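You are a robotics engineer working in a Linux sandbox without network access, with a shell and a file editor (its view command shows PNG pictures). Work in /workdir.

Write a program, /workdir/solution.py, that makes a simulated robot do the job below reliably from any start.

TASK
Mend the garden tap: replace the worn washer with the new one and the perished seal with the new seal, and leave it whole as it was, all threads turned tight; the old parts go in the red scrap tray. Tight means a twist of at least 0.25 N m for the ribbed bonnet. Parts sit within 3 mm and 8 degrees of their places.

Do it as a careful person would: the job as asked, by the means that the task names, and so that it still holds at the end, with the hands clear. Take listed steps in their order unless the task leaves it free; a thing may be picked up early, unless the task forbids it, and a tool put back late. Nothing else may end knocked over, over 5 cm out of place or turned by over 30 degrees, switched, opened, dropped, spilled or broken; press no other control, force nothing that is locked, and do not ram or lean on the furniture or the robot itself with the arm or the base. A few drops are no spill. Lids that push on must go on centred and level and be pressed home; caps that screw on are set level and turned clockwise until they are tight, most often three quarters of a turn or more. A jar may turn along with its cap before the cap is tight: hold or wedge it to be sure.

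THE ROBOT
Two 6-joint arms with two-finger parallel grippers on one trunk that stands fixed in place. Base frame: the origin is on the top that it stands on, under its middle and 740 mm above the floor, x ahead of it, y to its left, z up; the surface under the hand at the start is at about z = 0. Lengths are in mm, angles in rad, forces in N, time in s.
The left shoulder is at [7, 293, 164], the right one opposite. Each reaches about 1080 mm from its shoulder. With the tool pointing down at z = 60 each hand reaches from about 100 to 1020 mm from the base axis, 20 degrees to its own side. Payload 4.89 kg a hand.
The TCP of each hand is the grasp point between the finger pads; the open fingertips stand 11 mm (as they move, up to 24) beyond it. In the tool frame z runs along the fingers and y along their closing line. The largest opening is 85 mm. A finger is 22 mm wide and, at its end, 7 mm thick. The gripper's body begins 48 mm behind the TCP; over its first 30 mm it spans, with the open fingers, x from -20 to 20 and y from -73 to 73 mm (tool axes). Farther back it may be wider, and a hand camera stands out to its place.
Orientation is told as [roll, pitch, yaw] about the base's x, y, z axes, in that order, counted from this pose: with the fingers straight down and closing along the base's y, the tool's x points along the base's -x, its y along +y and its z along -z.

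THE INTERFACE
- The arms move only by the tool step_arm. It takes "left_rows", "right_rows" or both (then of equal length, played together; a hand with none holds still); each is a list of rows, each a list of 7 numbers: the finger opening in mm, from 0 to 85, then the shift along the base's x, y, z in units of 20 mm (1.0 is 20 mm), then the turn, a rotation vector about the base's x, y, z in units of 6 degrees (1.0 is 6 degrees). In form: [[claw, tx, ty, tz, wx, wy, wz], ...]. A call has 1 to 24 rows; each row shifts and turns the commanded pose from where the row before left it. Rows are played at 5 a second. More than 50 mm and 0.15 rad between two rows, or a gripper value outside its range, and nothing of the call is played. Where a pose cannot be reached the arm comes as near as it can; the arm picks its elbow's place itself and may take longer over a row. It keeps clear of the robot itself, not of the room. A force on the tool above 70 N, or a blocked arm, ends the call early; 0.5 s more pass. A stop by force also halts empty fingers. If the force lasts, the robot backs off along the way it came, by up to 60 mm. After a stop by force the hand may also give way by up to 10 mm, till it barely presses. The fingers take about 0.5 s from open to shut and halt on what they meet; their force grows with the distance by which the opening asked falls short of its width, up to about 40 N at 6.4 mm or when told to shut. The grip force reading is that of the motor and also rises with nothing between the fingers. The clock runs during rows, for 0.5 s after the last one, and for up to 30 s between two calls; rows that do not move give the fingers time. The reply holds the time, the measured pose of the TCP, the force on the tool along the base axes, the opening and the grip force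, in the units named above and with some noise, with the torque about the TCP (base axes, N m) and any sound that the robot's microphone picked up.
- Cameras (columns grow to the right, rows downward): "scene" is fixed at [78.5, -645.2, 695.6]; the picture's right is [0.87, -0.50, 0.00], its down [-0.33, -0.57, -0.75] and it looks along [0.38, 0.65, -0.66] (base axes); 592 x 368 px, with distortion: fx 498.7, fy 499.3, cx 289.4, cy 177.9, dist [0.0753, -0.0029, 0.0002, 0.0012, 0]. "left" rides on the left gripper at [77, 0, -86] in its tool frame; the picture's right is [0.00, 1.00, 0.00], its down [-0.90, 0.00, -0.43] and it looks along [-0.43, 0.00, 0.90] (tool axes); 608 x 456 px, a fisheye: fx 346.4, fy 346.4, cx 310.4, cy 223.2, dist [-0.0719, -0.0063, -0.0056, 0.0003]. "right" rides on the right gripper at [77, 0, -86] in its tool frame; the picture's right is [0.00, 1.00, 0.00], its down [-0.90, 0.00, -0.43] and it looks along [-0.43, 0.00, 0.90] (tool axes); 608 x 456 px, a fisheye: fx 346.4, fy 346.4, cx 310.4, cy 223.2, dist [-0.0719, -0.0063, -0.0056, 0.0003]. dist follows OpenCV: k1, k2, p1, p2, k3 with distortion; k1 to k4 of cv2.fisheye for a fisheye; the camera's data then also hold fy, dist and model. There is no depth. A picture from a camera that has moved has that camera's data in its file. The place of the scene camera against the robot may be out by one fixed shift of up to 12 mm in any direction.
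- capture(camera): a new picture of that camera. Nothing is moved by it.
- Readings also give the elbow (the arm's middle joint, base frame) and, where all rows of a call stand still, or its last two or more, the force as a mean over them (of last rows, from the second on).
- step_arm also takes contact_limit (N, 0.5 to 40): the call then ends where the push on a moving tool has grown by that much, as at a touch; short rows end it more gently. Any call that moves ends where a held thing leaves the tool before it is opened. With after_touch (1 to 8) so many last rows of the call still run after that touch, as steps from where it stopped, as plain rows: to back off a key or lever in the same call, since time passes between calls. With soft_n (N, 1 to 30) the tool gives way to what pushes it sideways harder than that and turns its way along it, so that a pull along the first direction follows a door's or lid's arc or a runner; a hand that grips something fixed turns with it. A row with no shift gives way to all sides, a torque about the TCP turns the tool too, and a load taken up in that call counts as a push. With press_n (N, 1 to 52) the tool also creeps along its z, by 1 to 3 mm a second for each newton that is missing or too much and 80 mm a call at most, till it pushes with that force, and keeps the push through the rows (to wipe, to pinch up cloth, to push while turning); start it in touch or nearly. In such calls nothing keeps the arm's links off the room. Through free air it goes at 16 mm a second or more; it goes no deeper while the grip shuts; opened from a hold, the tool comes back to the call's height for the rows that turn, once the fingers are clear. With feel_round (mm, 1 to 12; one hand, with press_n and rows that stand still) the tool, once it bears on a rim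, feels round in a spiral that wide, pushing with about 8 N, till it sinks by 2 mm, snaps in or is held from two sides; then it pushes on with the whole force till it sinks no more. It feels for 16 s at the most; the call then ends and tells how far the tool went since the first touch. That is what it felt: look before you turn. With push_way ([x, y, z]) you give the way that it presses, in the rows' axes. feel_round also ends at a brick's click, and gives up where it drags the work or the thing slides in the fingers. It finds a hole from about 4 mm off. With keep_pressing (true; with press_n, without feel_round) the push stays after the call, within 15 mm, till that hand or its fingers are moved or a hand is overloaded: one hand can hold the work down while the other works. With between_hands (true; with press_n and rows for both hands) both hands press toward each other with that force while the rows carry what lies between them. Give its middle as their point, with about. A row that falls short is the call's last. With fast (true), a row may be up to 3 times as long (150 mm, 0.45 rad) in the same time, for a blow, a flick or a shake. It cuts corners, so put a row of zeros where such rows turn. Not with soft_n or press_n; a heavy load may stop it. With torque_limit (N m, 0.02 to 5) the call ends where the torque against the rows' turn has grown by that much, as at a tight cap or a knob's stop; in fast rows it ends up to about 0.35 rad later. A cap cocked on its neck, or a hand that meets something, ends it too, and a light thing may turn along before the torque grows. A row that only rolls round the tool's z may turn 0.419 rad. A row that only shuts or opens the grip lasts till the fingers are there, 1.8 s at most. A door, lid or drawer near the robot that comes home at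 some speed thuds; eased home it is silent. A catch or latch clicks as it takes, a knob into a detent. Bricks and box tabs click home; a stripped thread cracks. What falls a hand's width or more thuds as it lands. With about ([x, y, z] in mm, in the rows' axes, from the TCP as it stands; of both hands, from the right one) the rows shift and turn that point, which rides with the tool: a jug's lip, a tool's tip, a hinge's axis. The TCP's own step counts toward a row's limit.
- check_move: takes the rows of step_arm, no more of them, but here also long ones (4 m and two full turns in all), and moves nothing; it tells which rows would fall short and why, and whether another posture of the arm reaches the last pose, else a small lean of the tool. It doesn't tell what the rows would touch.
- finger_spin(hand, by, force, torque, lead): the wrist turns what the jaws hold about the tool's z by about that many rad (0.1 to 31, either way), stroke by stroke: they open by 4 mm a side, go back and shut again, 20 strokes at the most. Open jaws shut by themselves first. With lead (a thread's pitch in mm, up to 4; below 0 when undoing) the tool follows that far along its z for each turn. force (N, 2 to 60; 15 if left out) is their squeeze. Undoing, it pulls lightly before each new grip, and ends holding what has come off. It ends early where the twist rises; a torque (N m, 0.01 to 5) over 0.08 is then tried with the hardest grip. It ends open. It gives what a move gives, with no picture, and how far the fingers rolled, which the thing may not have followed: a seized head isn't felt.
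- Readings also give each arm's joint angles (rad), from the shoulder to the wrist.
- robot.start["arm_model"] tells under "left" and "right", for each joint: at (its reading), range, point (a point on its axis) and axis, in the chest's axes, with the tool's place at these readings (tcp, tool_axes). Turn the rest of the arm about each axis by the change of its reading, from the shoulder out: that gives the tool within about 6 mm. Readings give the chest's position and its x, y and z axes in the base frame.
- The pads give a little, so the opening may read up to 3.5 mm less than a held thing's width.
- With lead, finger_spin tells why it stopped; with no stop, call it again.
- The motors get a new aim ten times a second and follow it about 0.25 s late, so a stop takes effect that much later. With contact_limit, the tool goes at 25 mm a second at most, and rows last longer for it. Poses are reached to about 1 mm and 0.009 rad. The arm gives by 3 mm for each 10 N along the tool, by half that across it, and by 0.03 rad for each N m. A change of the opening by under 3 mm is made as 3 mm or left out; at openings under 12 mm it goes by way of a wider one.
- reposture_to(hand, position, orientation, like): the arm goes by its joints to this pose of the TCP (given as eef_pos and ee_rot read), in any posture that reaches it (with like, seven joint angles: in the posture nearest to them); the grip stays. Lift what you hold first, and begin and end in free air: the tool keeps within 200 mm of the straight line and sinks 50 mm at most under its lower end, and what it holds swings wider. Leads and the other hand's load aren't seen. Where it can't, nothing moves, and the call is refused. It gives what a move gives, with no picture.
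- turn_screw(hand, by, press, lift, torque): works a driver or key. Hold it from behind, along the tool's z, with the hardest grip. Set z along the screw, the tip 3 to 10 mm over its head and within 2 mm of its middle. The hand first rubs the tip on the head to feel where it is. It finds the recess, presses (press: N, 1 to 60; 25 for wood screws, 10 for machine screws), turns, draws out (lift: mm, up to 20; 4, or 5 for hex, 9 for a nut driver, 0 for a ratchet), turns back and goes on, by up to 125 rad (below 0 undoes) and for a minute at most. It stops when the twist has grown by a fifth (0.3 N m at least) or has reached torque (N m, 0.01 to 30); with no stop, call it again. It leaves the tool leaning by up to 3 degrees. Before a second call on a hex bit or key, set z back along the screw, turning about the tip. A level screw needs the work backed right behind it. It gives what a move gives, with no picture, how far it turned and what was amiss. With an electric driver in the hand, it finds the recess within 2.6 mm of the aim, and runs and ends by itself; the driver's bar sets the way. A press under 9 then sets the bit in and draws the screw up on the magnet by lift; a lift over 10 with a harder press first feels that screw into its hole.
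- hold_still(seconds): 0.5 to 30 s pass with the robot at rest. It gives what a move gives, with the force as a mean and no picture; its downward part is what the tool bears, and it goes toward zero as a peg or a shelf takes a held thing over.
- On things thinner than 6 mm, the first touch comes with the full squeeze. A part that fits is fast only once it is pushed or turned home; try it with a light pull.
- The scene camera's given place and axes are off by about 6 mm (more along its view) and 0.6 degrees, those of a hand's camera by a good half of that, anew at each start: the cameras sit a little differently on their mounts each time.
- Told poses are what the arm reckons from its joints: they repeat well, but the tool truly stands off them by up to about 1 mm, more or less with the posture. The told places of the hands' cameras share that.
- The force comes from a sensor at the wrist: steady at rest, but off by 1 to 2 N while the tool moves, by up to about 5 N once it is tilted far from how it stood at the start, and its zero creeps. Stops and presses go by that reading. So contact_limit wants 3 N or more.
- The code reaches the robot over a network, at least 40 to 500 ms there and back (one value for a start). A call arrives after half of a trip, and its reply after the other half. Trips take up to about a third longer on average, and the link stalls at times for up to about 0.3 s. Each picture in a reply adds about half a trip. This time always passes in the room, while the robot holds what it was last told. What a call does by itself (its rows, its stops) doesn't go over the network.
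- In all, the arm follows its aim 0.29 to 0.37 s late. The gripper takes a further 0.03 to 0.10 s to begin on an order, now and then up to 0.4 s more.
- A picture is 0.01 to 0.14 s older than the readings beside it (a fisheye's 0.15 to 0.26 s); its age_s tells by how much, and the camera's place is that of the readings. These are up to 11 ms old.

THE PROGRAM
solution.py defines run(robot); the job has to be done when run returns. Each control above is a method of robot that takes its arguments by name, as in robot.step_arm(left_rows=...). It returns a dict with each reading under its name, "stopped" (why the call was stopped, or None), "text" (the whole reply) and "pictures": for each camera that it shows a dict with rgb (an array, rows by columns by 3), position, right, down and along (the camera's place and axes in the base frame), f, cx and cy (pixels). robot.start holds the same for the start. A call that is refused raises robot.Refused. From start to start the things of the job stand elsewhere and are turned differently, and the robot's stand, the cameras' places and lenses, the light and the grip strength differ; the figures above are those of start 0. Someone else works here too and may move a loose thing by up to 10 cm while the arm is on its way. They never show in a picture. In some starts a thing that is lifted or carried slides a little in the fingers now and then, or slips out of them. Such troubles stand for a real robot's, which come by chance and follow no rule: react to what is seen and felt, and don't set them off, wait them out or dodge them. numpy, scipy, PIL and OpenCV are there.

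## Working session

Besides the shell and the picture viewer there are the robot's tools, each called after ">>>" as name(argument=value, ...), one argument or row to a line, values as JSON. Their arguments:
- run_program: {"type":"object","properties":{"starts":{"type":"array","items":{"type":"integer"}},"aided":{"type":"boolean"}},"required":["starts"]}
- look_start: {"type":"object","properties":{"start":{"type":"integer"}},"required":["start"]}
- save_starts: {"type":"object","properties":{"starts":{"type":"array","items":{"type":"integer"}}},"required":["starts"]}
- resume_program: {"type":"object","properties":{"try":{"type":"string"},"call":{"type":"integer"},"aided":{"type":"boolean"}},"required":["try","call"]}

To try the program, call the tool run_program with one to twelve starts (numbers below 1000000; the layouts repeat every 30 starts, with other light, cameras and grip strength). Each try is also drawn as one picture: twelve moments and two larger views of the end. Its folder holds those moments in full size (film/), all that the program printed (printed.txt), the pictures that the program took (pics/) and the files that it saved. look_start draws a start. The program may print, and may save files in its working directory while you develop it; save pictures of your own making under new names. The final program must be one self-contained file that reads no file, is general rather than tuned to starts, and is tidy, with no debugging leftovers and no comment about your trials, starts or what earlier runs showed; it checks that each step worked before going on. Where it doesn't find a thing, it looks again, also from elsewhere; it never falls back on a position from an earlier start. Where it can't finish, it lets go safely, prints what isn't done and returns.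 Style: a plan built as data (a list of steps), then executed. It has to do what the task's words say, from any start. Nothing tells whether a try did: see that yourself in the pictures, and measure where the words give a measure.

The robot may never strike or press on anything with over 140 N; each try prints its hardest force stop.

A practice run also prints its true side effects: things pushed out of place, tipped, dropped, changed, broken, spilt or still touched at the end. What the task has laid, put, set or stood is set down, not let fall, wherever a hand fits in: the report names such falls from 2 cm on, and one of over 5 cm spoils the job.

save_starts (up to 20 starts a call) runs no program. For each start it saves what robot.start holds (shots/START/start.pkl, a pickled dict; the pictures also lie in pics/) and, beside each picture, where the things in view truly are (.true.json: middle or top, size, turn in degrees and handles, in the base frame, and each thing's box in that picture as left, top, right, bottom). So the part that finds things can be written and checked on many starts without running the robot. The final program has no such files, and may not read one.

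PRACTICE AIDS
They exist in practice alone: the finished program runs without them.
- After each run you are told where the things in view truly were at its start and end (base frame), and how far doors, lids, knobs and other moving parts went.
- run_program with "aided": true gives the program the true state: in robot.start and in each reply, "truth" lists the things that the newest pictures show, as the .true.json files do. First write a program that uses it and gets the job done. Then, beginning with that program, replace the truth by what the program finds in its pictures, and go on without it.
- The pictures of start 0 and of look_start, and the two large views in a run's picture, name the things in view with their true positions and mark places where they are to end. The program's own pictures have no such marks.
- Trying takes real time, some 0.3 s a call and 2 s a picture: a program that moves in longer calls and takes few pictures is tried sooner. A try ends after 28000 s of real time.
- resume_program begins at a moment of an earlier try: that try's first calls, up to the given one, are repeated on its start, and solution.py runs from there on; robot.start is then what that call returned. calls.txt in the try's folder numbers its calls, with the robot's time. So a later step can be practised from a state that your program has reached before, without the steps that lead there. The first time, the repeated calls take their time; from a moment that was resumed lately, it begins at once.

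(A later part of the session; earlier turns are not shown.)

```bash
        fit = Fit([self.look()], seal.shape, foot, axis, shifts=hand.turn.as_matrix().T[:2], tilts=LEVEL, blurs=(6.0, 3.0, 1.5))
        if fit.merit < 0.75:
            raise Trouble("the new seal does not show in the fingers")
        self.held_foot, self.held_axis = hand.turn.inv().apply([fit.foot - hand.point, fit.axis])
        goal = self.carrying(at(self.tap + 2.5 * far, 112.0), self.home, slant)
        self.align(goal)
        self.descend(shifted(goal, -16 * UP), slow=16.0)
        hand.move(shifted(hand.aim, -far), rest=1)
        self.release("tap", opening=13.0)
        seal.foot, seal.axis = at(self.tap + far, 98.0), tipped(far, np.radians(26))
        hand.lift(20.0, step=7.0)
        self.seal_on_neck()

    def seal_on_neck(self):
        """Looks at the new seal on the tap from two sides; gives its fit."""
        seal, views = self.parts["new seal"], []
        self.hand.opening = 46.0
        for yaw in sorted([self.home, self.across], key=lambda yaw: abs(yaw - self.hand.aim[3])):
            self.go(pose(at(self.tap, 165.0), yaw))
            views.append(self.look())
        guesses = [(seal.foot, seal.axis), (at(self.tap, SEAL_SEAT), UP), (at(self.tap, NECK_RIM + 2), UP)]
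        guesses += [(at(self.tap, 97.0), tipped(unit(angle), 0.4)) for angle in np.arange(4) * np.pi / 2]
        fits = []
        for foot, axis in guesses:
            fits.append(Fit(views, seal.shape, foot, axis, (*LEVEL, UP), LEVEL, NECK.pieces(self.tap, UP, None), (5.0, 2.5, 1.5)))
            if fits[-1].merit > 0.95:
                break
        fit = max(fits, key=lambda fit: fit.merit)
        if fit.merit < 0.7 or apart(fit.foot, self.tap) > 9:
            seal.place = "lost"
            raise Trouble("the new seal is not on the neck")
        seal.foot, seal.axis = fit.foot, fit.axis
        return fit

    def seat_new_seal(self):
        """Takes the slanting seal from outside, levels it round the neck and lets it down on its seat."""
        hand = self.hand
        for _ in range(6):
            fit = self.seal_on_neck()
            if fit.foot[2] < SEAL_SEAT + 1.6 and fit.tilt < 0.08:
                return
            if fit.foot[2] < SEAL_SEAT + 4.5:
                hand.opening = 31.0
                self.align(pose(at(self.tap, 130.0), bearing(fit.axis) + np.pi / 2 + np.pi * round((self.home - bearing(fit.axis) - np.pi / 2) / np.pi)))
                self.descend(at_height(hand.aim, 110.0), limit=8.0, slow=20.0)
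                continue
            yaw = self.across + wrap(bearing(fit.axis) - self.across, np.pi) * (fit.tilt > 0.1)
            yaw += np.pi * (yaw < self.mid_yaw(self.tap) - 2.7)
            self.go(pose(fit.foot + 55 * fit.axis, yaw, fit.axis))
            self.align(pose(fit.foot + 16 * fit.axis, yaw, fit.axis))
            hand.grip(33.0, rows=3)
            poses = []
            for share in np.linspace(0, 1, 7):
                axis = leaning(lean_of(fit.axis) * (1 - share)).apply(UP)
                centre = at(self.tap + (fit.foot - self.tap) * (1 - share) ** 2, fit.foot[2] + 1 + 2 * share)
                poses.append(pose(centre + 16 * axis, yaw, axis))
            hand.play(poses + poses[-1:])
            hand.touches(at_height(hand.aim, 109.5), limit=5.0)
            hand.grip(44.0)
        raise Trouble("the new seal does not lie flat on its seat")

    # -- closing the tap

    def offer(self, part, yaw, rest, slack):
        """Lowers a part into the tap until it rests with its foot at about this height."""
        self.fetch(part)
        entry = max(self.tap_top() + 6, rest + 20)
        self.go(self.carrying(at(self.tap, self.cruise() - part.grip), yaw() if callable(yaw) else yaw))
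        self.inspect()
        yaw = self.hand.aim[3]
        for shift in [np.zeros(3)] + [1.3 * unit(angle) for angle in (0.0, 3.14, 1.57, 4.71)]:
            self.align(self.carrying(at(self.tap + shift, entry), yaw))
            met = self.descend(self.carrying(at(self.tap + shift, rest - 7), yaw), limit=4.0)
            height = self.in_hand()[0][2]
            if met and height < rest + slack:
                return
            entry = height + 5
        raise Trouble(f"the {part.name} does not go into its place")

    def as_it_was(self, part):
        """The yaw that turns the held part as it sat in the tap."""
        middle = self.mid_yaw(self.tap)
        return np.clip(middle + wrap(-part.twist - middle), middle - 2.9, middle + 2.9)

    def drop_in(self, name):
        part = self.parts[name]
        if part.place != "tap":
            self.offer(part, self.home if name == "new washer" else lambda: self.as_it_was(part), part.seat, 2.5)
            self.release("tap")

    def screw_on_bonnet(self):
        bonnet, hand = self.parts["bonnet"], self.hand
        low, high = self.stroke()
        seated = bonnet.seat + bonnet.grip
        self.offer(bonnet, high, bonnet.seat + 7.5, 3.0)
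        hand.lift(-1.0)
        for _ in range(int(45 / (high - low)) + 1):
            swing = 0.39 if hand.aim[2] > seated + 1.8 else 0.22
            if not hand.roll(low - hand.aim[3], LEAD * (low - hand.aim[3]), swing, rest=1, torque_limit=0.12):
                break
            hand.grip(bonnet.opening - 6, rows=1)
            hand.roll(high - low)
            hand.grip(0.0, rows=1)
        height = hand.point[2]
        hand.grip(bonnet.opening - 6, rows=1)
        hand.move(pose(at(self.tap, seated), hand.aim[3]))
        hand.roll(max(low + 1.5 - hand.aim[3], 0.01))
        hand.grip(0.0)
        idle, twists = hand.torque[2], []
        while len(twists) < 25 and sum(twist > TIGHT for twist in twists) < 2:
            hand.roll(-0.05)
            twists.append(hand.torque[2])
        self.release("tap")
        if max(twists) < TIGHT or height > seated + 2.5:
            raise Trouble("the bonnet is not down and tight")

    def press_on_handwheel(self):
        wheel, hand = self.parts["handwheel"], self.hand
        if wheel.place != "tap":
            self.offer(wheel, lambda: self.as_it_was(wheel), wheel.seat + 1.5, 13.0)
            while "snap" not in hand.text and hand.force[2] < 28 and hand.aim[2] > wheel.seat + wheel.grip - 14:
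                hand.lift(-2.5, rest=1)
            snapped = "snap" in hand.text
            hand.move(at_height(hand.aim, hand.point[2]))
            self.release("tap")
            if snapped:
                return
        hand.opening = wheel.opening
        self.rise()
        hand.opening = 10.0
        top = pose(at(self.tap, wheel.seat + wheel.shape.height + fingertip(10.0)), self.across)
        self.align(shifted(top, 18 * UP))
        self.descend(shifted(top, -4 * UP), limit=5.0)
        while "snap" not in hand.text and hand.force[2] < 52 and hand.aim[2] > top[2] - 24:
            hand.lift(-2.5, rest=1)
        snapped = "snap" in hand.text
        self.rise()
        if not snapped:
            raise Trouble("the handwheel did not snap on")

    def stand_clear(self):
        self.rise()
        self.hand.opening = 85.0
        self.go(pose(at(self.tap, 260.0), self.home))
        self.look()

    def recover(self):
        """After a step went wrong: stands anything held on the bench and lifts the hand clear."""
        if self.tap is not None:
            self.rise()
            if self.held:
                self.put_aside()


# --------------------------------------------------------------------------------------- plan

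TIGHT = 0.42
TRIES = 3
PLAN = [
    ("move the left arm out of the way", Repair.stow_left_arm),
    ("find the tap, the tray and the new parts", Repair.survey),
    ("pull off the handwheel", Repair.take_off, "handwheel"),
    ("unscrew the bonnet", Repair.unscrew_bonnet),
    ("lift out the spindle", Repair.take_off, "spindle"),
    ("take out the worn washer and ease the new seal up on its bobbin", Repair.raise_new_seal),
    ("put the worn washer in the scrap tray", Repair.scrap_worn_washer),
    ("put the perished seal in the scrap tray", Repair.scrap_old_seal),
    ("hang the new seal on the neck", Repair.hang_new_seal),
    ("put in the new washer", Repair.drop_in, "new washer"),
    ("lay the new seal on its seat", Repair.seat_new_seal),
    ("put the spindle back", Repair.drop_in, "spindle"),
    ("screw the bonnet on tight", Repair.screw_on_bonnet),
    ("press the handwheel on", Repair.press_on_handwheel),
    ("take the hand clear", Repair.stand_clear),
]


def attempt(robot, action, *arguments):
    """Runs an action; gives what went wrong, or None."""
    try:
        action(*arguments)
    except (Trouble, robot.Refused) as trouble:
        return str(trouble)
    return None


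def run(robot):
    repair = Repair(robot)
    for index, (title, action, *arguments) in enumerate(PLAN):
        for _ in range(TRIES):
            trouble = attempt(robot, action, repair, *arguments)
            if trouble is None:
                break
            print(f"{title}: {trouble}")
            attempt(robot, repair.recover)
        else:
            attempt(robot, repair.rise)
            print("Not done:", "; ".join(step[0] for step in PLAN[index:]))
            return
    print("The tap is mended.")
EOF
cat > mk.sh <<'EOF'
#!/bin/bash
# mk.sh [dev files...]: development build; mk.sh final: the clean program
cd /workdir/src
if [ "$1" = final ]; then cat [a-f]_*.py > ../solution.py; else cat [a-f]_*.py "$@" wrap.py > ../solution.py; fi
python -m py_compile ../solution.py && python -m pyflakes ../solution.py 2>/dev/null | head
EOF
chmod +x mk.sh; python - <<'EOF'
s=open('/workdir/src/wrap.py').read()
s=s.replace("('look', 'clearance', 'rise', 'mid_yaw', 'lean_at', 'obstacles')","('look','rise','mid_yaw','lean_at','obstacles','yaws','tap_top','cruise','route','go','align','descend','on_bench','floor_at','in_hand','carrying','check_hold','astride','views_from','as_it_was','chart')")
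s=s.replace("_short(v.axis), _short(v.score))","_short(v.axis), _short(np.degrees(v.tilt)), _short(v.score), _short(v.alone), _short(v.seen))")
s=s.replace("P('>', _n, _short(a), {x: _short(y) for x, y in k.items()} or '')","P('>', _n, _short(a) if _n != 'choose' else '', {x: _short(y) for x, y in k.items()} or '')")
s=s.replace("            if r is not None: P('<', _n, _short(r))","            if r is not None: P('<', _n, _short(r))\n            if _n == 'survey': P('SURVEY', self.mount[:3], np.degrees(self.mount[3:]), self.tap, self.heading, self.tray, self.bobbin, self.parts['new washer'].foot)\n            if _n == 'sight': P('   at', a[1].foot)\n            if _n in _STEPS: _save(self, _n)")
s=s.replace("def _trace(","""_STEPS = [s[1].__name__ for s in globals().get('PLAN', [])]
def _save(job, name):
    st = {k: v for k, v in vars(job).items() if k not in ('robot', 'hand')}
    st['parts'] = {n: {k: v for k, v in vars(p).items() if k != 'shape'} for n, p in job.parts.items()}
    st['held'] = job.held.name if job.held else None
    st['aim'] = job.hand.aim; st['opening'] = job.hand.opening
    for k in ('free', 'room'): st[k] = None if st[k] is None else np.float16(st[k])
    pickle.dump(st, open(f'state{job.robot.calls:03d}.pkl', 'wb')); P('STATE after', name, 'call', job.robot.calls)
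def _restore(job, path):
    st = pickle.load(open(path, 'rb'))
    for n, d in st.pop('parts').items(): vars(job.parts[n]).update({k: d[k] for k in ('foot', 'axis', 'twist', 'place')})
    job.hand.aim = st.pop('aim'); job.hand.opening = st.pop('opening'); h = st.pop('held'); job.held = job.parts[h] if h else None
    for k in ('free', 'room'): st[k] = np.float64(st[k])
    vars(job).update(st)
def _trace(""")
s=s.replace("_run = globals()","    PLAN = [(t, getattr(Repair, a.__name__), *r) for t, a, *r in PLAN]\n_run = globals()")
s=s.replace("rec = {'pic': p,","rec = {'pic': p, 'mount': None,")
open('/workdir/src/wrap.py','w').write(s)
EOF
./mk.sh; wc -l solution.py; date
```

```text
1365 solution.py
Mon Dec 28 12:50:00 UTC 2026
```

>>> run_program(
  starts=[30,34,37,42],
  aided=true,
)

```text
start 30: the program ran to its end; ended at 165 s after 94 calls; force stops 0; side effects: tap bonnet is still touched; picture: runs/044_start30/film.png
truly, at the start (base frame, mm): new washer middle [427.0, -39.0, 16.0], turned 81.0 degrees; new seal middle [307.0, -209.0, 21.0], turned -127.0 degrees; brass spindle middle [268.0, -50.0, 125.0], turned -90.0 degrees; ribbed bonnet middle [268.0, -50.0, 110.0], turned -90.0 degrees; blue handwheel middle [268.0, -50.0, 152.0], turned -90.0 degrees; perished seal middle [268.0, -50.0, 90.0], turned -90.0 degrees; tap scrap top [288.0, 200.0, 4.0], turned -90.0 degrees; garden tap leaflet middle [560.0, -97.0, 133.0], turned -92.0 degrees; red scrap tray middle [288.0, 200.0, 11.0], turned -90.0 degrees
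truly, at the end (base frame, mm): new washer middle [427.0, -39.0, 16.0], turned 81.0 degrees; new seal middle [307.0, -209.0, 21.0], turned -127.0 degrees; brass spindle middle [268.0, -50.0, 125.0], turned -90.0 degrees; ribbed bonnet middle [269.0, -50.0, 194.0], turned 39.0 degrees; blue handwheel middle [169.0, -84.0, 11.0], turned -1.0 degrees; perished seal middle [268.0, -50.0, 90.0], turned -90.0 degrees; tap scrap top [288.0, 200.0, 4.0], turned -90.0 degrees; single bobbin block middle [307.0, -209.0, 11.0], turned -127.0 degrees; garden tap leaflet middle [560.0, -97.0, 133.0], turned -92.0 degrees; red scrap tray middle [288.0, 200.0, 11.0], turned -90.0 degrees
lift out the spindle: the spindle could not be gripped
lift out the spindle: the spindle could not be gripped
lift out the spindle: the spindle could not be gripped
Not done: lift out the spindle; take out the worn washer and ease the new seal up on its bobbin; put the worn washer in the scrap tray; put the perished seal in the scrap tray; hang the new seal on the neck; put in the new washer; lay the new seal on its seat; put the spindle back; screw the bonnet on tight; press the handwheel on; take the hand clear

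start 34: the program ran to its end; ended at 194 s after 94 calls; force stops 0; side effects: tap bonnet is still touched; picture: runs/044_start34/film.png
truly, at the start (base frame, mm): new washer middle [242.0, -179.0, 16.0], turned -129.0 degrees; new seal middle [355.0, -220.0, 21.0], turned -68.0 degrees; brass spindle middle [268.0, -50.0, 125.0], turned -90.0 degrees; ribbed bonnet middle [268.0, -50.0, 110.0], turned -90.0 degrees; blue handwheel middle [268.0, -50.0, 152.0], turned -90.0 degrees; perished seal middle [268.0, -50.0, 90.0], turned -90.0 degrees; tap scrap top [288.0, 200.0, 4.0], turned -90.0 degrees; garden tap leaflet middle [596.0, 81.0, 133.0], turned -82.0 degrees; steel parts dish middle [648.0, -570.0, 21.0], turned -90.0 degrees
truly, at the end (base frame, mm): new washer middle [242.0, -179.0, 16.0], turned -129.0 degrees; new seal middle [355.0, -220.0, 21.0], turned -68.0 degrees; brass spindle middle [268.0, -51.0, 125.0], turned -90.0 degrees; ribbed bonnet middle [269.0, -51.0, 188.0], turned 38.0 degrees; blue handwheel middle [368.0, -16.0, 11.0], turned -30.0 degrees; perished seal middle [268.0, -50.0, 90.0], turned -90.0 degrees; tap scrap top [288.0, 200.0, 4.0], turned -90.0 degrees; single bobbin block middle [355.0, -220.0, 11.0], turned -68.0 degrees; red scrap tray middle [288.0, 200.0, 11.0], turned -90.0 degrees; garden tap leaflet middle [596.0, 81.0, 133.0], turned -82.0 degrees
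lift out the spindle: the spindle could not be gripped
lift out the spindle: the spindle could not be gripped
lift out the spindle: the spindle could not be gripped
Not done: lift out the spindle; take out the worn washer and ease the new seal up on its bobbin; put the worn washer in the scrap tray; put the perished seal in the scrap tray; hang the new seal on the neck; put in the new washer; lay the new seal on its seat; put the spindle back; screw the bonnet on tight; press the handwheel on; take the hand clear

start 37: the program ran to its end; ended at 205 s after 94 calls; force stops 0; side effects: tap bonnet is still touched; picture: runs/044_start37/film.png
truly, at the start (base frame, mm): new washer middle [237.0, -224.0, 16.0], turned 35.0 degrees; new seal middle [349.0, -83.0, 21.0], turned -97.0 degrees; brass spindle middle [218.0, -50.0, 125.0], turned -90.0 degrees; ribbed bonnet middle [218.0, -50.0, 110.0], turned -90.0 degrees; blue handwheel middle [218.0, -50.0, 152.0], turned -90.0 degrees; perished seal middle [218.0, -50.0, 90.0], turned -90.0 degrees; tap scrap top [238.0, 200.0, 4.0], turned -90.0 degrees; garden tap leaflet middle [534.0, 54.0, 133.0], turned -95.0 degrees; lid middle [628.0, 430.0, 153.0], turned -90.0 degrees; steel parts dish middle [598.0, -570.0, 21.0], turned -90.0 degrees
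truly, at the end (base frame, mm): new washer middle [237.0, -224.0, 16.0], turned 35.0 degrees; new seal middle [349.0, -83.0, 21.0], turned -97.0 degrees; brass spindle middle [218.0, -50.0, 125.0], turned -90.0 degrees; ribbed bonnet middle [218.0, -51.0, 196.0], turned 32.0 degrees; blue handwheel middle [119.0, -88.0, 11.0], turned 0.0 degrees; perished seal middle [218.0, -50.0, 90.0], turned -90.0 degrees; tap scrap top [238.0, 200.0, 4.0], turned -90.0 degrees; single bobbin block middle [349.0, -83.0, 11.0], turned -97.0 degrees; red scrap tray middle [238.0, 200.0, 11.0], turned -90.0 degrees; garden tap leaflet middle [534.0, 54.0, 133.0], turned -95.0 degrees
lift out the spindle: the spindle could not be gripped
lift out the spindle: the spindle could not be gripped
lift out the spindle: the spindle could not be gripped
Not done: lift out the spindle; take out the worn washer and ease the new seal up on its bobbin; put the worn washer in the scrap tray; put the perished seal in the scrap tray; hang the new seal on the neck; put in the new washer; lay the new seal on its seat; put the spindle back; screw the bonnet on tight; press the handwheel on; take the hand clear

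start 42: the program ran to its end; ended at 179 s after 97 calls; force stops 0; side effects: tap bonnet is still touched; picture: runs/044_start42/film.png
truly, at the start (base frame, mm): new washer middle [359.0, -17.0, 16.0], turned -109.0 degrees; new seal middle [387.0, -167.0, 21.0], turned -63.0 degrees; brass spindle middle [268.0, 0.0, 125.0], turned -90.0 degrees; ribbed bonnet middle [268.0, 0.0, 110.0], turned -90.0 degrees; blue handwheel middle [268.0, 0.0, 152.0], turned -90.0 degrees; perished seal middle [268.0, 0.0, 90.0], turned -90.0 degrees; tap scrap top [288.0, 250.0, 4.0], turned -90.0 degrees; lid middle [678.0, 480.0, 153.0], turned -90.0 degrees; penetrating oil can middle [678.0, 480.0, 81.0], turned -90.0 degrees; single bobbin block middle [387.0, -167.0, 11.0], turned -63.0 degrees; garden tap leaflet middle [598.0, 31.0, 133.0], turned -94.0 degrees
truly, at the end (base frame, mm): new washer middle [359.0, -17.0, 16.0], turned -109.0 degrees; new seal middle [387.0, -167.0, 21.0], turned -63.0 degrees; brass spindle middle [268.0, 0.0, 125.0], turned -90.0 degrees; ribbed bonnet middle [268.0, -1.0, 190.0], turned 32.0 degrees; blue handwheel middle [169.0, -32.0, 11.0], turned 0.0 degrees; perished seal middle [268.0, 0.0, 90.0], turned -90.0 degrees; tap scrap top [288.0, 250.0, 4.0], turned -90.0 degrees; single bobbin block middle [387.0, -167.0, 11.0], turned -63.0 degrees; red scrap tray middle [288.0, 250.0, 11.0], turned -90.0 degrees; garden tap leaflet middle [598.0, 31.0, 133.0], turned -94.0 degrees
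lift out the spindle: the spindle could not be gripped
lift out the spindle: the spindle could not be gripped
lift out the spindle: the spindle could not be gripped
Not done: lift out the spindle; take out the worn washer and ease the new seal up on its bobbin; put the worn washer in the scrap tray; put the perished seal in the scrap tray; hang the new seal on the neck; put in the new washer; lay the new seal on its seat; put the spindle back; screw the bonnet on tight; press the handwheel on; take the hand clear
```

```bash
cd /workdir; wc -l src/*.py; cat src/mk.sh; cat src/a_hand.py
```

```text
  172 src/a_hand.py
  283 src/b_view.py
   37 src/c_parts.py
   18 src/d1.py
  328 src/d_bench.py
  471 src/e_repair.py
   74 src/wrap.py
 1383 total
"""Mends the garden tap with the right arm and its camera.

Lengths are in mm, angles in rad, forces in N. The tap is stripped from the top down, the old
washer and seal go to the scrap tray, the new ones go in, and the tap is closed again.
"""
import cv2
import numpy as np
from scipy import ndimage
from scipy.optimize import least_squares
from scipy.spatial.transform import Rotation

AHEAD, LEFT, UP = np.eye(3)
LEVEL = (AHEAD, LEFT)


class Trouble(Exception):
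    """A step did not work."""


# ------------------------------------------------------------------------------------ geometry

def unit(angle):
    return np.array([np.cos(angle), np.sin(angle), 0.0])


def bearing(vector):
    return np.arctan2(vector[1], vector[0])


def at(point, z):
    return np.array([point[0], point[1], z], float)


def apart(first, second):
    """The distance between two points as seen from above."""
    return np.hypot(first[0] - second[0], first[1] - second[1])


def wrap(angle, period=2 * np.pi):
    return (angle + period / 2) % period - period / 2


def leaning(lean):
    """The rotation about a level axis that a two-number lean stands for."""
    return Rotation.from_rotvec([lean[0], lean[1], 0.0])


def lean_of(axis):
    """The lean that takes the upright to this axis."""
    side = np.cross(UP, axis)[:2]
    size = np.linalg.norm(side)
    return side * np.arctan2(size, axis[2]) / size if size > 1e-9 else np.array([np.pi * (axis[2] < 0), 0.0])


def tipped(towards, angle):
    """The upright, tipped by an angle towards a level direction."""
    return UP * np.cos(angle) + towards * np.sin(angle)


def pose(point, yaw, axis=UP):
    """A hand pose: x, y, z, the roll about the fingers, and the lean of the wrist over them."""
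    return np.array([*point, yaw, *lean_of(axis)], float)


def turn_of(where):
    return leaning(where[4:]) * Rotation.from_rotvec(UP * where[3])


def pose_from(point, turn, near_yaw):
    axis = turn.apply(UP)
    yaw = (leaning(lean_of(axis)).inv() * turn).as_rotvec()[2]
    return pose(point, near_yaw + wrap(yaw - near_yaw), axis)


def shifted(where, shift, roll=0.0):
    return where + np.array([*shift, roll, 0.0, 0.0])


def at_height(where, z):
    return shifted(where, UP * (z - where[2]))


def line(start, goal, step=45.0, swing=0.14):
    """Poses from start to goal, at most step mm and swing rad apart."""
    span = goal - start
    count = int(np.ceil(max(np.linalg.norm(span[:3]) / step, np.linalg.norm(span[3:]) / swing, 1)))
    return [start + span * k / count for k in range(1, count + 1)]


def fingertip(opening):
    """How far the fingertips stand beyond the TCP."""
    return np.interp(opening, [8, 20, 38, 45, 60, 85], [24.6, 24.1, 22.8, 21.7, 19.0, 11.0])


# ---------------------------------------------------------------------------------------- arm

class Hand:
    """One arm: keeps its commanded pose (aim) and turns poses into rows."""

    def __init__(self, robot, side):
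        self.robot, self.side = robot, side
        self.aim = np.zeros(6)
        self.read(robot.start, trust=1.0)
        self.opening = min(85.0, self.width)

    def read(self, reply, trust):
        """Takes in a reply; trust is how far the aim is drawn to the measured pose."""
        self.stopped, self.text = reply["stopped"], reply["text"]
        self.width = reply[f"{self.side}_width"]
        self.force = np.array(reply[f"{self.side}_wrist_force"])
        self.torque = np.array(reply[f"{self.side}_torque"])
        self.point = np.array(reply[f"{self.side}_eef_pos"])
        self.turn = Rotation.from_euler("xyz", reply[f"{self.side}_ee_rot"])
        self.pose = pose_from(self.point, self.turn, self.aim[3])
        self.aim = self.aim + trust * (self.pose - self.aim)

    def rows(self, poses):
        rows, last = [], self.aim
        for where in poses:
            turn = (turn_of(where) * turn_of(last).inv()).as_rotvec() / np.radians(6)
            rows.append([float(v) for v in (self.opening, *(where[:3] - last[:3]) / 20, *turn)])
            last = where
        return {f"{self.side}_rows": rows}

    def play(self, poses, free=False, **options):
        """Runs a row for each pose and tells whether it got to the last; free: it ends touching nothing."""
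        heard = ""
        for first in range(0, len(poses), 24):
            part, yaw = poses[first:first + 24], self.aim[3]
            reply = self.robot.step_arm(**self.rows(part), **options)
            short = bool(reply["stopped"]) or "out of reach" in reply["text"]
            self.aim = np.array(part[-1], float)
            if short:
                self.aim[3] = (yaw + self.aim[3]) / 2
            self.read(reply, trust=1.0 if short else 0.5 if free else 0.0)
            self.text = heard = heard + self.text
            if short:
                return False
        return True

    def move(self, goal, step=45.0, swing=0.14, rest=0, **options):
        return self.play(line(self.aim, goal, step, swing) + [goal] * rest, **options)

    def lift(self, height, step=45.0, **options):
        return self.move(shifted(self.aim, UP * height), step, **options)

    def roll(self, angle, rise=0.0, swing=0.39, **options):
        return self.move(shifted(self.aim, UP * rise, angle), swing=swing, **options)

    def touches(self, goal, step=2.0, limit=3.0):
        """Moves gently towards a pose and tells whether it met something."""
        self.move(goal, step, contact_limit=limit)
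        return bool(self.stopped)

    def grip(self, opening, rows=2):
        self.opening = opening
        self.play([self.aim] * rows)

    def reaches(self, *waypoints):
        poses = [self.aim]
        for goal in waypoints:
            poses += line(poses[-1], goal, step=400.0, swing=1.0)
        return "fall short" not in self.robot.check_move(**self.rows(poses[1:]))["text"]

    def fingers(self):
        """The corners of both fingers, which hide what lies behind them."""
        inner, tip = self.width / 2, fingertip(self.width)
        corners = np.array([(x, y, z) for x in (-11.5, 11.5) for y in (inner - 0.5, inner + 9) for z in (-tip - 0.5, 30)])
        return [self.point + self.turn.apply(corners * [1, side, 1]) for side in (1, -1)]

    def picture(self):
        return self.robot.capture(camera=self.side)["pictures"][self.side]cat: src/mk.sh: No such file or directory
```

```bash
cd /workdir; cat src/c_parts.py src/d_bench.py
```

```text
# -------------------------------------------------------------------------------------- parts

TRAY_RIM, TRAY_FLOOR = 22.0, 4.0
BOBBIN_PLATE, BOBBIN_SEAT, BOBBIN_TOP = 8.0, 21.0, 22.0
TAP_BOARD, SEAL_SEAT, NECK_RIM = 10.0, 90.0, 102.0
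LEAD = 2.0 / (2 * np.pi)
FLAT = np.pi / 6
NECK = Lathe("brass", [(14, NECK_RIM - 4), (14, NECK_RIM), (4.5, NECK_RIM), (4.5, NECK_RIM + 20)])
WASHER_OUTLINE = [(9.5, 3), (9.5, 7), (4, 7), (4, 33)]


class Part:
    """A loose part of the tap: how it is held, and where it is.

    grip: the TCP's height over its foot; width and opening: the jaws on it and round it;
    seat: its foot's height in the tap; place: "tap", "hand", "bench", "tray" or "lost"."""

    def __init__(self, name, shape, grip, width, opening, seat, place):
        self.name, self.shape, self.seat, self.place = name, shape, seat, place
        self.grip, self.width, self.opening = grip, width, opening
        self.foot, self.axis, self.twist = None, UP, 0.0


def tap_parts():
    wheel = Lathe("blue", [(9, 0), (9, 7.5), (20.3, 7.5), (20.3, 20), (17.5, 22.5)])
    bonnet = Lathe("brass", [(19, 0), (19, 14), (17, 15), (12, 22), (12, 37)])
    spindle = Lathe("brass", [(10, 0), (10, 8), (6.5, 8), (6.5, 43), (5, 43), (5, 60)])
    parts = [Part("handwheel", wheel, 22.7, 40.5, 60, 140.5, "tap"),
             Part("bonnet", bonnet, 24.6, 38.0, 56, 92.4, "tap"),
             Part("spindle", spindle, 55.5, 12.5, 32, 94.5, "tap"),
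             Part("worn washer", Lathe("green", WASHER_OUTLINE), 44.5, 7.9, 24, 88.0, "tap"),
             Part("new washer", Lathe("brass", WASHER_OUTLINE), 44.5, 7.9, 24, 88.0, "lost"),
             Part("old seal", Ring("dull"), 22.0, 7.9, 18, SEAL_SEAT, "tap"),
             Part("new seal", Ring("red"), 22.0, 7.9, 18, SEAL_SEAT, "lost")]
    return {part.name: part for part in parts}


# -------------------------------------------------------------------------------------- bench

CELL = 4.0
GRID = np.stack(np.meshgrid(np.arange(0, 680, CELL), np.arange(-560, 480, CELL), [0.0], indexing="ij"), axis=-1)[:, :, 0]
VANTAGES = [((330, -190), 0.0), ((190, -170), 0.0), ((200, 130), 0.0), ((330, 110), 0.0)]
MORE_VANTAGES = [((300, -60), 3.0), ((320, -330), 0.0), ((260, -160), -1.6), ((280, 60), 1.6), ((450, -40), 0.0)]
OVERHEAD = 330.0


def sample(chart, points):
    cells = (np.asarray(points)[..., :2] - GRID[0, 0, :2]) / CELL
    return ndimage.map_coordinates(chart, np.moveaxis(np.atleast_2d(cells), -1, 0), order=1, mode="nearest")


def hand_balls(opening):
    """Spheres (x, y, z, radius) round the upright hand, from its TCP; the camera is at -x."""
    half = opening / 2
    finger = [(0, half + 4, 10 - fingertip(opening), 10), (0, half + 7, 5, 13), (0, half + 18, 30, 15), (0, half / 2 + 36, 60, 19)]
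    body = [(0, 0, 75, 35), (0, 0, 125, 45), (-45, 0, 105, 25), (-77, 0, 98, 28)]
    return np.array(finger + [(x, -y, z, radius) for x, y, z, radius in finger] + body, float)


class Bench:
    """What is known of the bench, and the careful moves over it."""

    def __init__(self, robot):
        self.robot = robot
        self.hand = Hand(robot, "right")
        self.base = at(robot.start["arm_model"]["right"]["point"][0], 0.0)
        self.parts = tap_parts()
        self.mount = np.zeros(6)
        self.tap = self.heading = self.tray = self.tray_way = self.bobbin = None
        self.free = self.room = None
        self.held = self.held_foot = self.held_axis = None
        self.bad_spots = []

    # -- reach and clearance

    def mid_yaw(self, point):
        """The yaw in the middle of the wrist's range over this point."""
        return bearing(point - self.base) - np.arcsin(min(127.0 / apart(point, self.base), 0.9))

    def yaws(self, point, first=0.0, every=np.pi / 12):
        """The yaws that the wrist has over a point, out of those that are so far apart."""
        yaws = first + every * np.arange(-40, 41)
        return yaws[np.abs(yaws - self.mid_yaw(point)) < 2.85]

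    def lean_at(self, point):
        """Close to the arm's base the wrist has to lean outwards."""
        return tipped(unit(bearing(point - self.base)), np.clip((248.0 - apart(point, self.base)) / 242.0, 0.0, 0.6))

    def tap_top(self):
        tops = [part.seat + part.shape.height for part in self.parts.values() if part.place == "tap"]
        return max(NECK_RIM + 6, *tops, 0.0)

    def cruise(self):
        """The height at which fingers and load pass over the tap."""
        return self.tap_top() + 22.0 + max(26.0, self.held.grip + 4 if self.held else 0.0)

    def obstacles(self, but):
        balls = [(*at(self.tap, z), 22) for z in np.arange(20, self.tap_top() - 15, 12)]
        balls += [(*at(self.tap + d * unit(self.heading), z), 18) for d in range(-55, 111, 15) for z in (30, 68)]
        along, across = unit(self.tray_way), unit(self.tray_way + np.pi / 2)
        rim = [(a, b) for a in np.linspace(-64, 64, 14) for b in (-44, 44)] + [(a, b) for a in (-64, 64) for b in range(-40, 41, 10)]
        balls += [(*at(self.tray + a * along + b * across, TRAY_RIM - 5), 5) for a, b in rim]
        if self.parts["new seal"] is not but and (but is None or but.foot is None or apart(but.foot, self.bobbin) > 20):
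            balls.append((*at(self.bobbin, -12), 40))
        for part in self.parts.values():
            if part is not but and part.place in ("bench", "tray"):
                balls += [(*(part.foot + part.axis * up), part.shape.radius) for up in np.arange(-10, part.shape.height, 15)[1:]]
        return np.array(balls, float)

    def choose(self, options, opening, but=None):
        """Of (penalty, pose) pairs, the pose in reach that keeps the hand clearest of everything."""
        balls, obstacles = hand_balls(opening), self.obstacles(but)

        def cost(option):
            centres = option[1][:3] + turn_of(option[1]).apply(balls[:, :3])
            gaps = np.linalg.norm(centres[:, None] - obstacles[:, :3], axis=2) - obstacles[:, 3]
            gaps = np.minimum(gaps.min(axis=1), sample(self.room, centres) + 0.25 * centres[:, 2]) - balls[:, 3]
            return option[0] + np.sum(np.maximum(16.0 - gaps, 0.0) ** 2)

        for _, goal in sorted(options, key=cost)[:14]:
            if self.hand.reaches(*self.route(goal), shifted(goal, -6 * UP)):
                return goal
        raise Trouble("no pose for this is in reach")

    def route(self, goal):
        """Waypoints: up, across and down, and over the top of anything tall on the way."""
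        start = self.hand.aim
        if apart(goal, start) < 15 and np.abs(goal[3:] - start[3:]).max() < 0.3:
            return [goal]
        height = self.cruise()
        if self.room is not None:
            room = sample(self.room, np.linspace(start, goal, 30))
            height = OVERHEAD if room.min() < min(30.0, room[0] - 5, room[-1] - 5) else height
        corners = [at_height(end, height) for end in (start, goal) if end[2] < height - 1]
        return corners + [goal]

    def go(self, goal, rest=1):
        poses = [self.hand.aim]
        for corner in self.route(goal):
            only_rolls = np.abs(np.delete(corner - poses[-1], 3) * [1, 1, 1, 100, 100]).max() < 0.8
            poses += line(poses[-1], corner, swing=0.39 if only_rolls else 0.14)
        arrived = self.hand.play(poses[1:] + [goal] * rest, free=True)
        self.check_hold()
        if not arrived and (self.hand.stopped or np.linalg.norm(self.hand.point - goal[:3]) > 3):
            raise Trouble("the arm did not get there")

    def align(self, goal):
        """Goes to a pose and takes out what is left of the arm's own error."""
        self.go(goal)
        for _ in range(2):
            if apart(self.hand.point, goal) > 0.45:
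                self.hand.aim[:2] = self.hand.point[:2]
                self.hand.move(goal, rest=1)

    def descend(self, goal, limit=3.0, slow=12.0):
        """Comes down to a pose, slowly at the end; tells whether it met something on the way."""
        way = goal[:3] - self.hand.aim[:3]
        near = shifted(goal, -way * min(1.0, slow / max(np.linalg.norm(way), 1e-6)))
        self.hand.play(line(self.hand.aim, near, step=5.0) + line(near, goal, step=1.5), contact_limit=limit)
        self.check_hold()
        return bool(self.hand.stopped)

    def rise(self):
        if self.hand.aim[2] < self.cruise():
            self.go(at_height(self.hand.aim, self.cruise()), rest=0)

    # -- looking

    def look(self):
        return View(self.hand.picture(), self.mount, self.hand.fingers())

    def views_from(self, vantages):
        """Goes to one high place after another and yields what is seen there."""
        self.hand.opening = self.hand.opening if self.held else 85.0
        for point, yaw in vantages:
            try:
                self.go(pose(at(point, OVERHEAD), yaw))
            except Trouble:
                continue
            yield self.look()

    def on_bench(self, fits):
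        """Drops the fits that lie in the leaflet or the robot."""
        return [fit for fit in fits if sample(self.room, fit.foot)[0] > 0]

    def chart(self, views):
        """Maps how far each point of the bench is from anything (free) and from anything tall (room)."""
        bare = np.any([view.shows("bare", GRID) for view in views], axis=0)
        self.free = CELL * ndimage.distance_transform_edt(bare)
        along = (GRID - self.tap) @ unit(self.heading)
        board = (np.abs(along - 32) < 115) & (np.abs((GRID - self.tap) @ unit(self.heading + np.pi / 2)) < 55)
        islands, _ = ndimage.label(ndimage.binary_opening(~bare & ~board, iterations=2, border_value=1))
        coast = np.unique([*islands[0], *islands[-1], *islands[:, 0], *islands[:, -1]])
        self.room = CELL * ndimage.distance_transform_edt(~np.isin(islands, coast[coast > 0]))

    def floor_at(self, point):
        """The height of what a thing rests on at this point."""
        def within(middle, way, reach):
            return np.all(np.abs(np.array([unit(way), unit(way + np.pi / 2)]) @ (point - middle)) < reach)

        if apart(point, self.bobbin) < 12:
            return BOBBIN_TOP
        if within(self.tray, self.tray_way, (63, 43)):
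            return TRAY_FLOOR
        return TAP_BOARD if within(self.tap + 32 * unit(self.heading), self.heading, (98, 38)) else 0.0

    def sight(self, view, part):
        """Looks for a loose part in a view, first where it was; notes where it is."""
        if part.place != "lost":
            fit = Fit([view], part.shape, part.foot, blurs=(5.0, 2.5, 1.2))
            if fit.score > 0.9 and fit.alone > 0.7 and fit.seen > 0.5:
                part.foot = fit.foot
                return True
        others = [other.foot for other in self.parts.values() if other is not part and other.place in ("bench", "tray")]
        fits = [fit for fit in self.on_bench(candidates(view, part.shape, 0.0))
                if apart(fit.foot, self.tap) > 30 and all(apart(fit.foot, foot) > 12 for foot in others)]
        if fits:
            fit = max(fits, key=lambda fit: fit.merit - apart(fit.foot, part.foot) / 1000)
            part.foot, part.axis, part.place = at(fit.foot, self.floor_at(fit.foot)), UP, "bench"
        return bool(fits)

    def search(self, part):
        part.place = "lost"
        near = part.foot + max(0.0, 290 - apart(part.foot, self.base)) * unit(bearing(part.foot - self.base))
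        for view in self.views_from([(near, 0.0)] + VANTAGES + MORE_VANTAGES):
            if self.sight(view, part):
                return
        raise Trouble(f"the {part.name} is not to be seen")

    # -- holding

    def grasp(self, part, foot, axis=UP):
        """Shuts the jaws on a part that stands so; tells whether it is in them."""
        hand = self.hand
        hand.grip(0.0)
        if abs(hand.width - part.width) > 2.2:
            hand.grip(part.opening)
            return False
        self.held, part.place = part, "hand"
        self.held_foot, self.held_axis = hand.turn.inv().apply([foot - hand.point, axis])
        if isinstance(part.shape, Lathe):
            self.held_foot[1] = self.held_axis[1] = 0.0
            self.held_axis /= np.linalg.norm(self.held_axis)
        part.twist -= hand.pose[3]
        return True

    def in_hand(self):
        """Where the held part's foot is, and its axis."""
        foot, axis = self.hand.turn.apply([self.held_foot, self.held_axis])
        return self.hand.point + foot, axis

    def carrying(self, foot, yaw, axis=UP):
        """The hand's pose that puts the held part there."""
        level = Rotation.from_rotvec(UP * yaw)
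        turn = Rotation.align_vectors([axis], [level.apply(self.held_axis)])[0] * level
        return pose_from(foot - turn.apply(self.held_foot), turn, yaw)

    def check_hold(self):
        part = self.held
        if part and (self.hand.width < part.width - 4 or "left the tool" in self.hand.text):
            self.hand.grip(0.0)
            if self.hand.width < part.width - 4:
                self.held, part.foot, part.place = None, at(self.hand.point, 0.0), "lost"
                raise Trouble(f"the {part.name} slipped out of the fingers")

    def release(self, place, opening=None):
        part = self.held
        part.foot, part.axis, part.place = self.in_hand()[0], UP, place
        part.foot[2] = part.seat if place == "tap" else self.floor_at(part.foot)
        part.twist += self.hand.pose[3]
        self.held = None
        self.hand.grip(opening or part.opening)

    def inspect(self):
        """Looks at the held part; tells how far it is from where it was gripped."""
        foot, axis = self.in_hand()
        across, closing, along = self.hand.turn.as_matrix().T
        view = self.look()
        fit = Fit([view], self.held.shape, foot, axis, shifts=(across, along), tilts=(closing,))
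        self.note = (self.hand.turn.inv().apply(fit.foot - foot), self.hand.turn.inv().apply(fit.axis - axis), fit.score, fit.seen)
        return view, self.note

    def astride(self, part, yaw):
        """The pose for gripping a part that stands on the bench."""
        lean = self.lean_at(part.foot)
        return pose(part.foot + (part.grip - 20) * UP + 20 * lean, yaw, lean)

    def fetch(self, part):
        """Picks a part up from wherever it stands."""
        for _ in range(5):
            if part.place == "lost":
                self.search(part)
            lean = self.lean_at(part.foot)
            options = [(5 * abs(wrap(yaw - part.twist - self.heading + np.pi, np.pi)) + 2 * abs(yaw)
                        + 4000 * (lean @ unit(yaw + np.pi / 2)) ** 2, self.astride(part, yaw)) for yaw in self.yaws(part.foot)]
            self.hand.opening = part.opening
            goal, expected = self.choose(options, part.opening, part), part.foot
            self.go(at_height(goal, part.foot[2] + max(part.shape.height + 62, 105)))
            if not self.sight(self.look(), part):
                part.place = "lost"
            elif apart(part.foot, expected) < 10:
                goal = self.astride(part, goal[3])
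                self.align(at_height(goal, part.foot[2] + part.shape.height + 36))
                if not self.descend(goal, limit=4.0, slow=4.0) and self.grasp(part, part.foot):
                    return
                self.rise()
        raise Trouble(f"the {part.name} could not be picked up")

    def free_spot(self):
        """A bare place near the tap with room for the hand all round."""
        def lack(have, want):
            return 10 * np.maximum(want - have, 0.0)

        def away(point):
            return np.linalg.norm(GRID - at(point, 0.0), axis=2)

        cost = away(self.tap) + lack(self.free, 52) + lack(self.room, 80) + lack(away(self.base), 290) + lack(GRID[..., 0], 120)
        taken = [part.foot for part in self.parts.values() if part.place == "bench"] + self.bad_spots
        for point, distance in [(foot, 85) for foot in taken] + [(self.bobbin, 110), (self.tray, 125), (self.tap, 105)]:
            cost += lack(away(point), distance)
        return GRID[np.unravel_index(np.argmin(cost), cost.shape)].copy()

    def over(self, spot):
        """Carries the held part over a spot; gives the pose that sets it down there."""
        options = [(5 * abs(yaw), self.carrying(spot, yaw, self.lean_at(spot))) for yaw in self.yaws(spot)]
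        goal = self.choose(options, self.held.opening, self.held)
        self.go(at_height(goal, self.cruise()))
        return goal

    def set_down(self, goal, place):
        self.go(shifted(goal, 22 * UP), rest=0)
        if not self.descend(shifted(goal, -7 * UP)):
            raise Trouble(f"the {self.held.name} met nothing to stand on")
        self.release(place)

    def put_aside(self):
        """Stands the held part on a bare spot of the bench."""
        for _ in range(4):
            spot = self.free_spot()
            goal = self.over(spot)
            view, _ = self.inspect()
            patch = spot + np.array([radius * unit(angle) for radius in range(4, 40, 6) for angle in np.arange(0, 6.2, 0.3)])
            if np.mean(np.any([view.shows(colour, patch) for colour in ("brass", "red", "blue", "green")], axis=0)) < 0.03:
                return self.set_down(goal, "bench")
            self.bad_spots.append(spot)
        raise Trouble("no bare spot was found")

    def over_tray(self, offset):
        """Carries the held part over the tray, looks where that is now, and gives the pose to set it down."""
        for _ in range(3):
            goal = self.over(self.tray + offset * unit(self.tray_way))
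            found = tray_in(self.inspect()[0])
            for view in () if found else self.views_from([(self.tray, 0.0)] + VANTAGES + MORE_VANTAGES):
                found = tray_in(view)
                if found:
                    break
            if not found:
                break
            moved = apart(found[0], self.tray)
            self.tray, self.tray_way = found[0], self.tray_way + wrap(found[1] - self.tray_way, np.pi)
            if moved < 5:
                return goal
        raise Trouble("the scrap tray is not to be seen")
```

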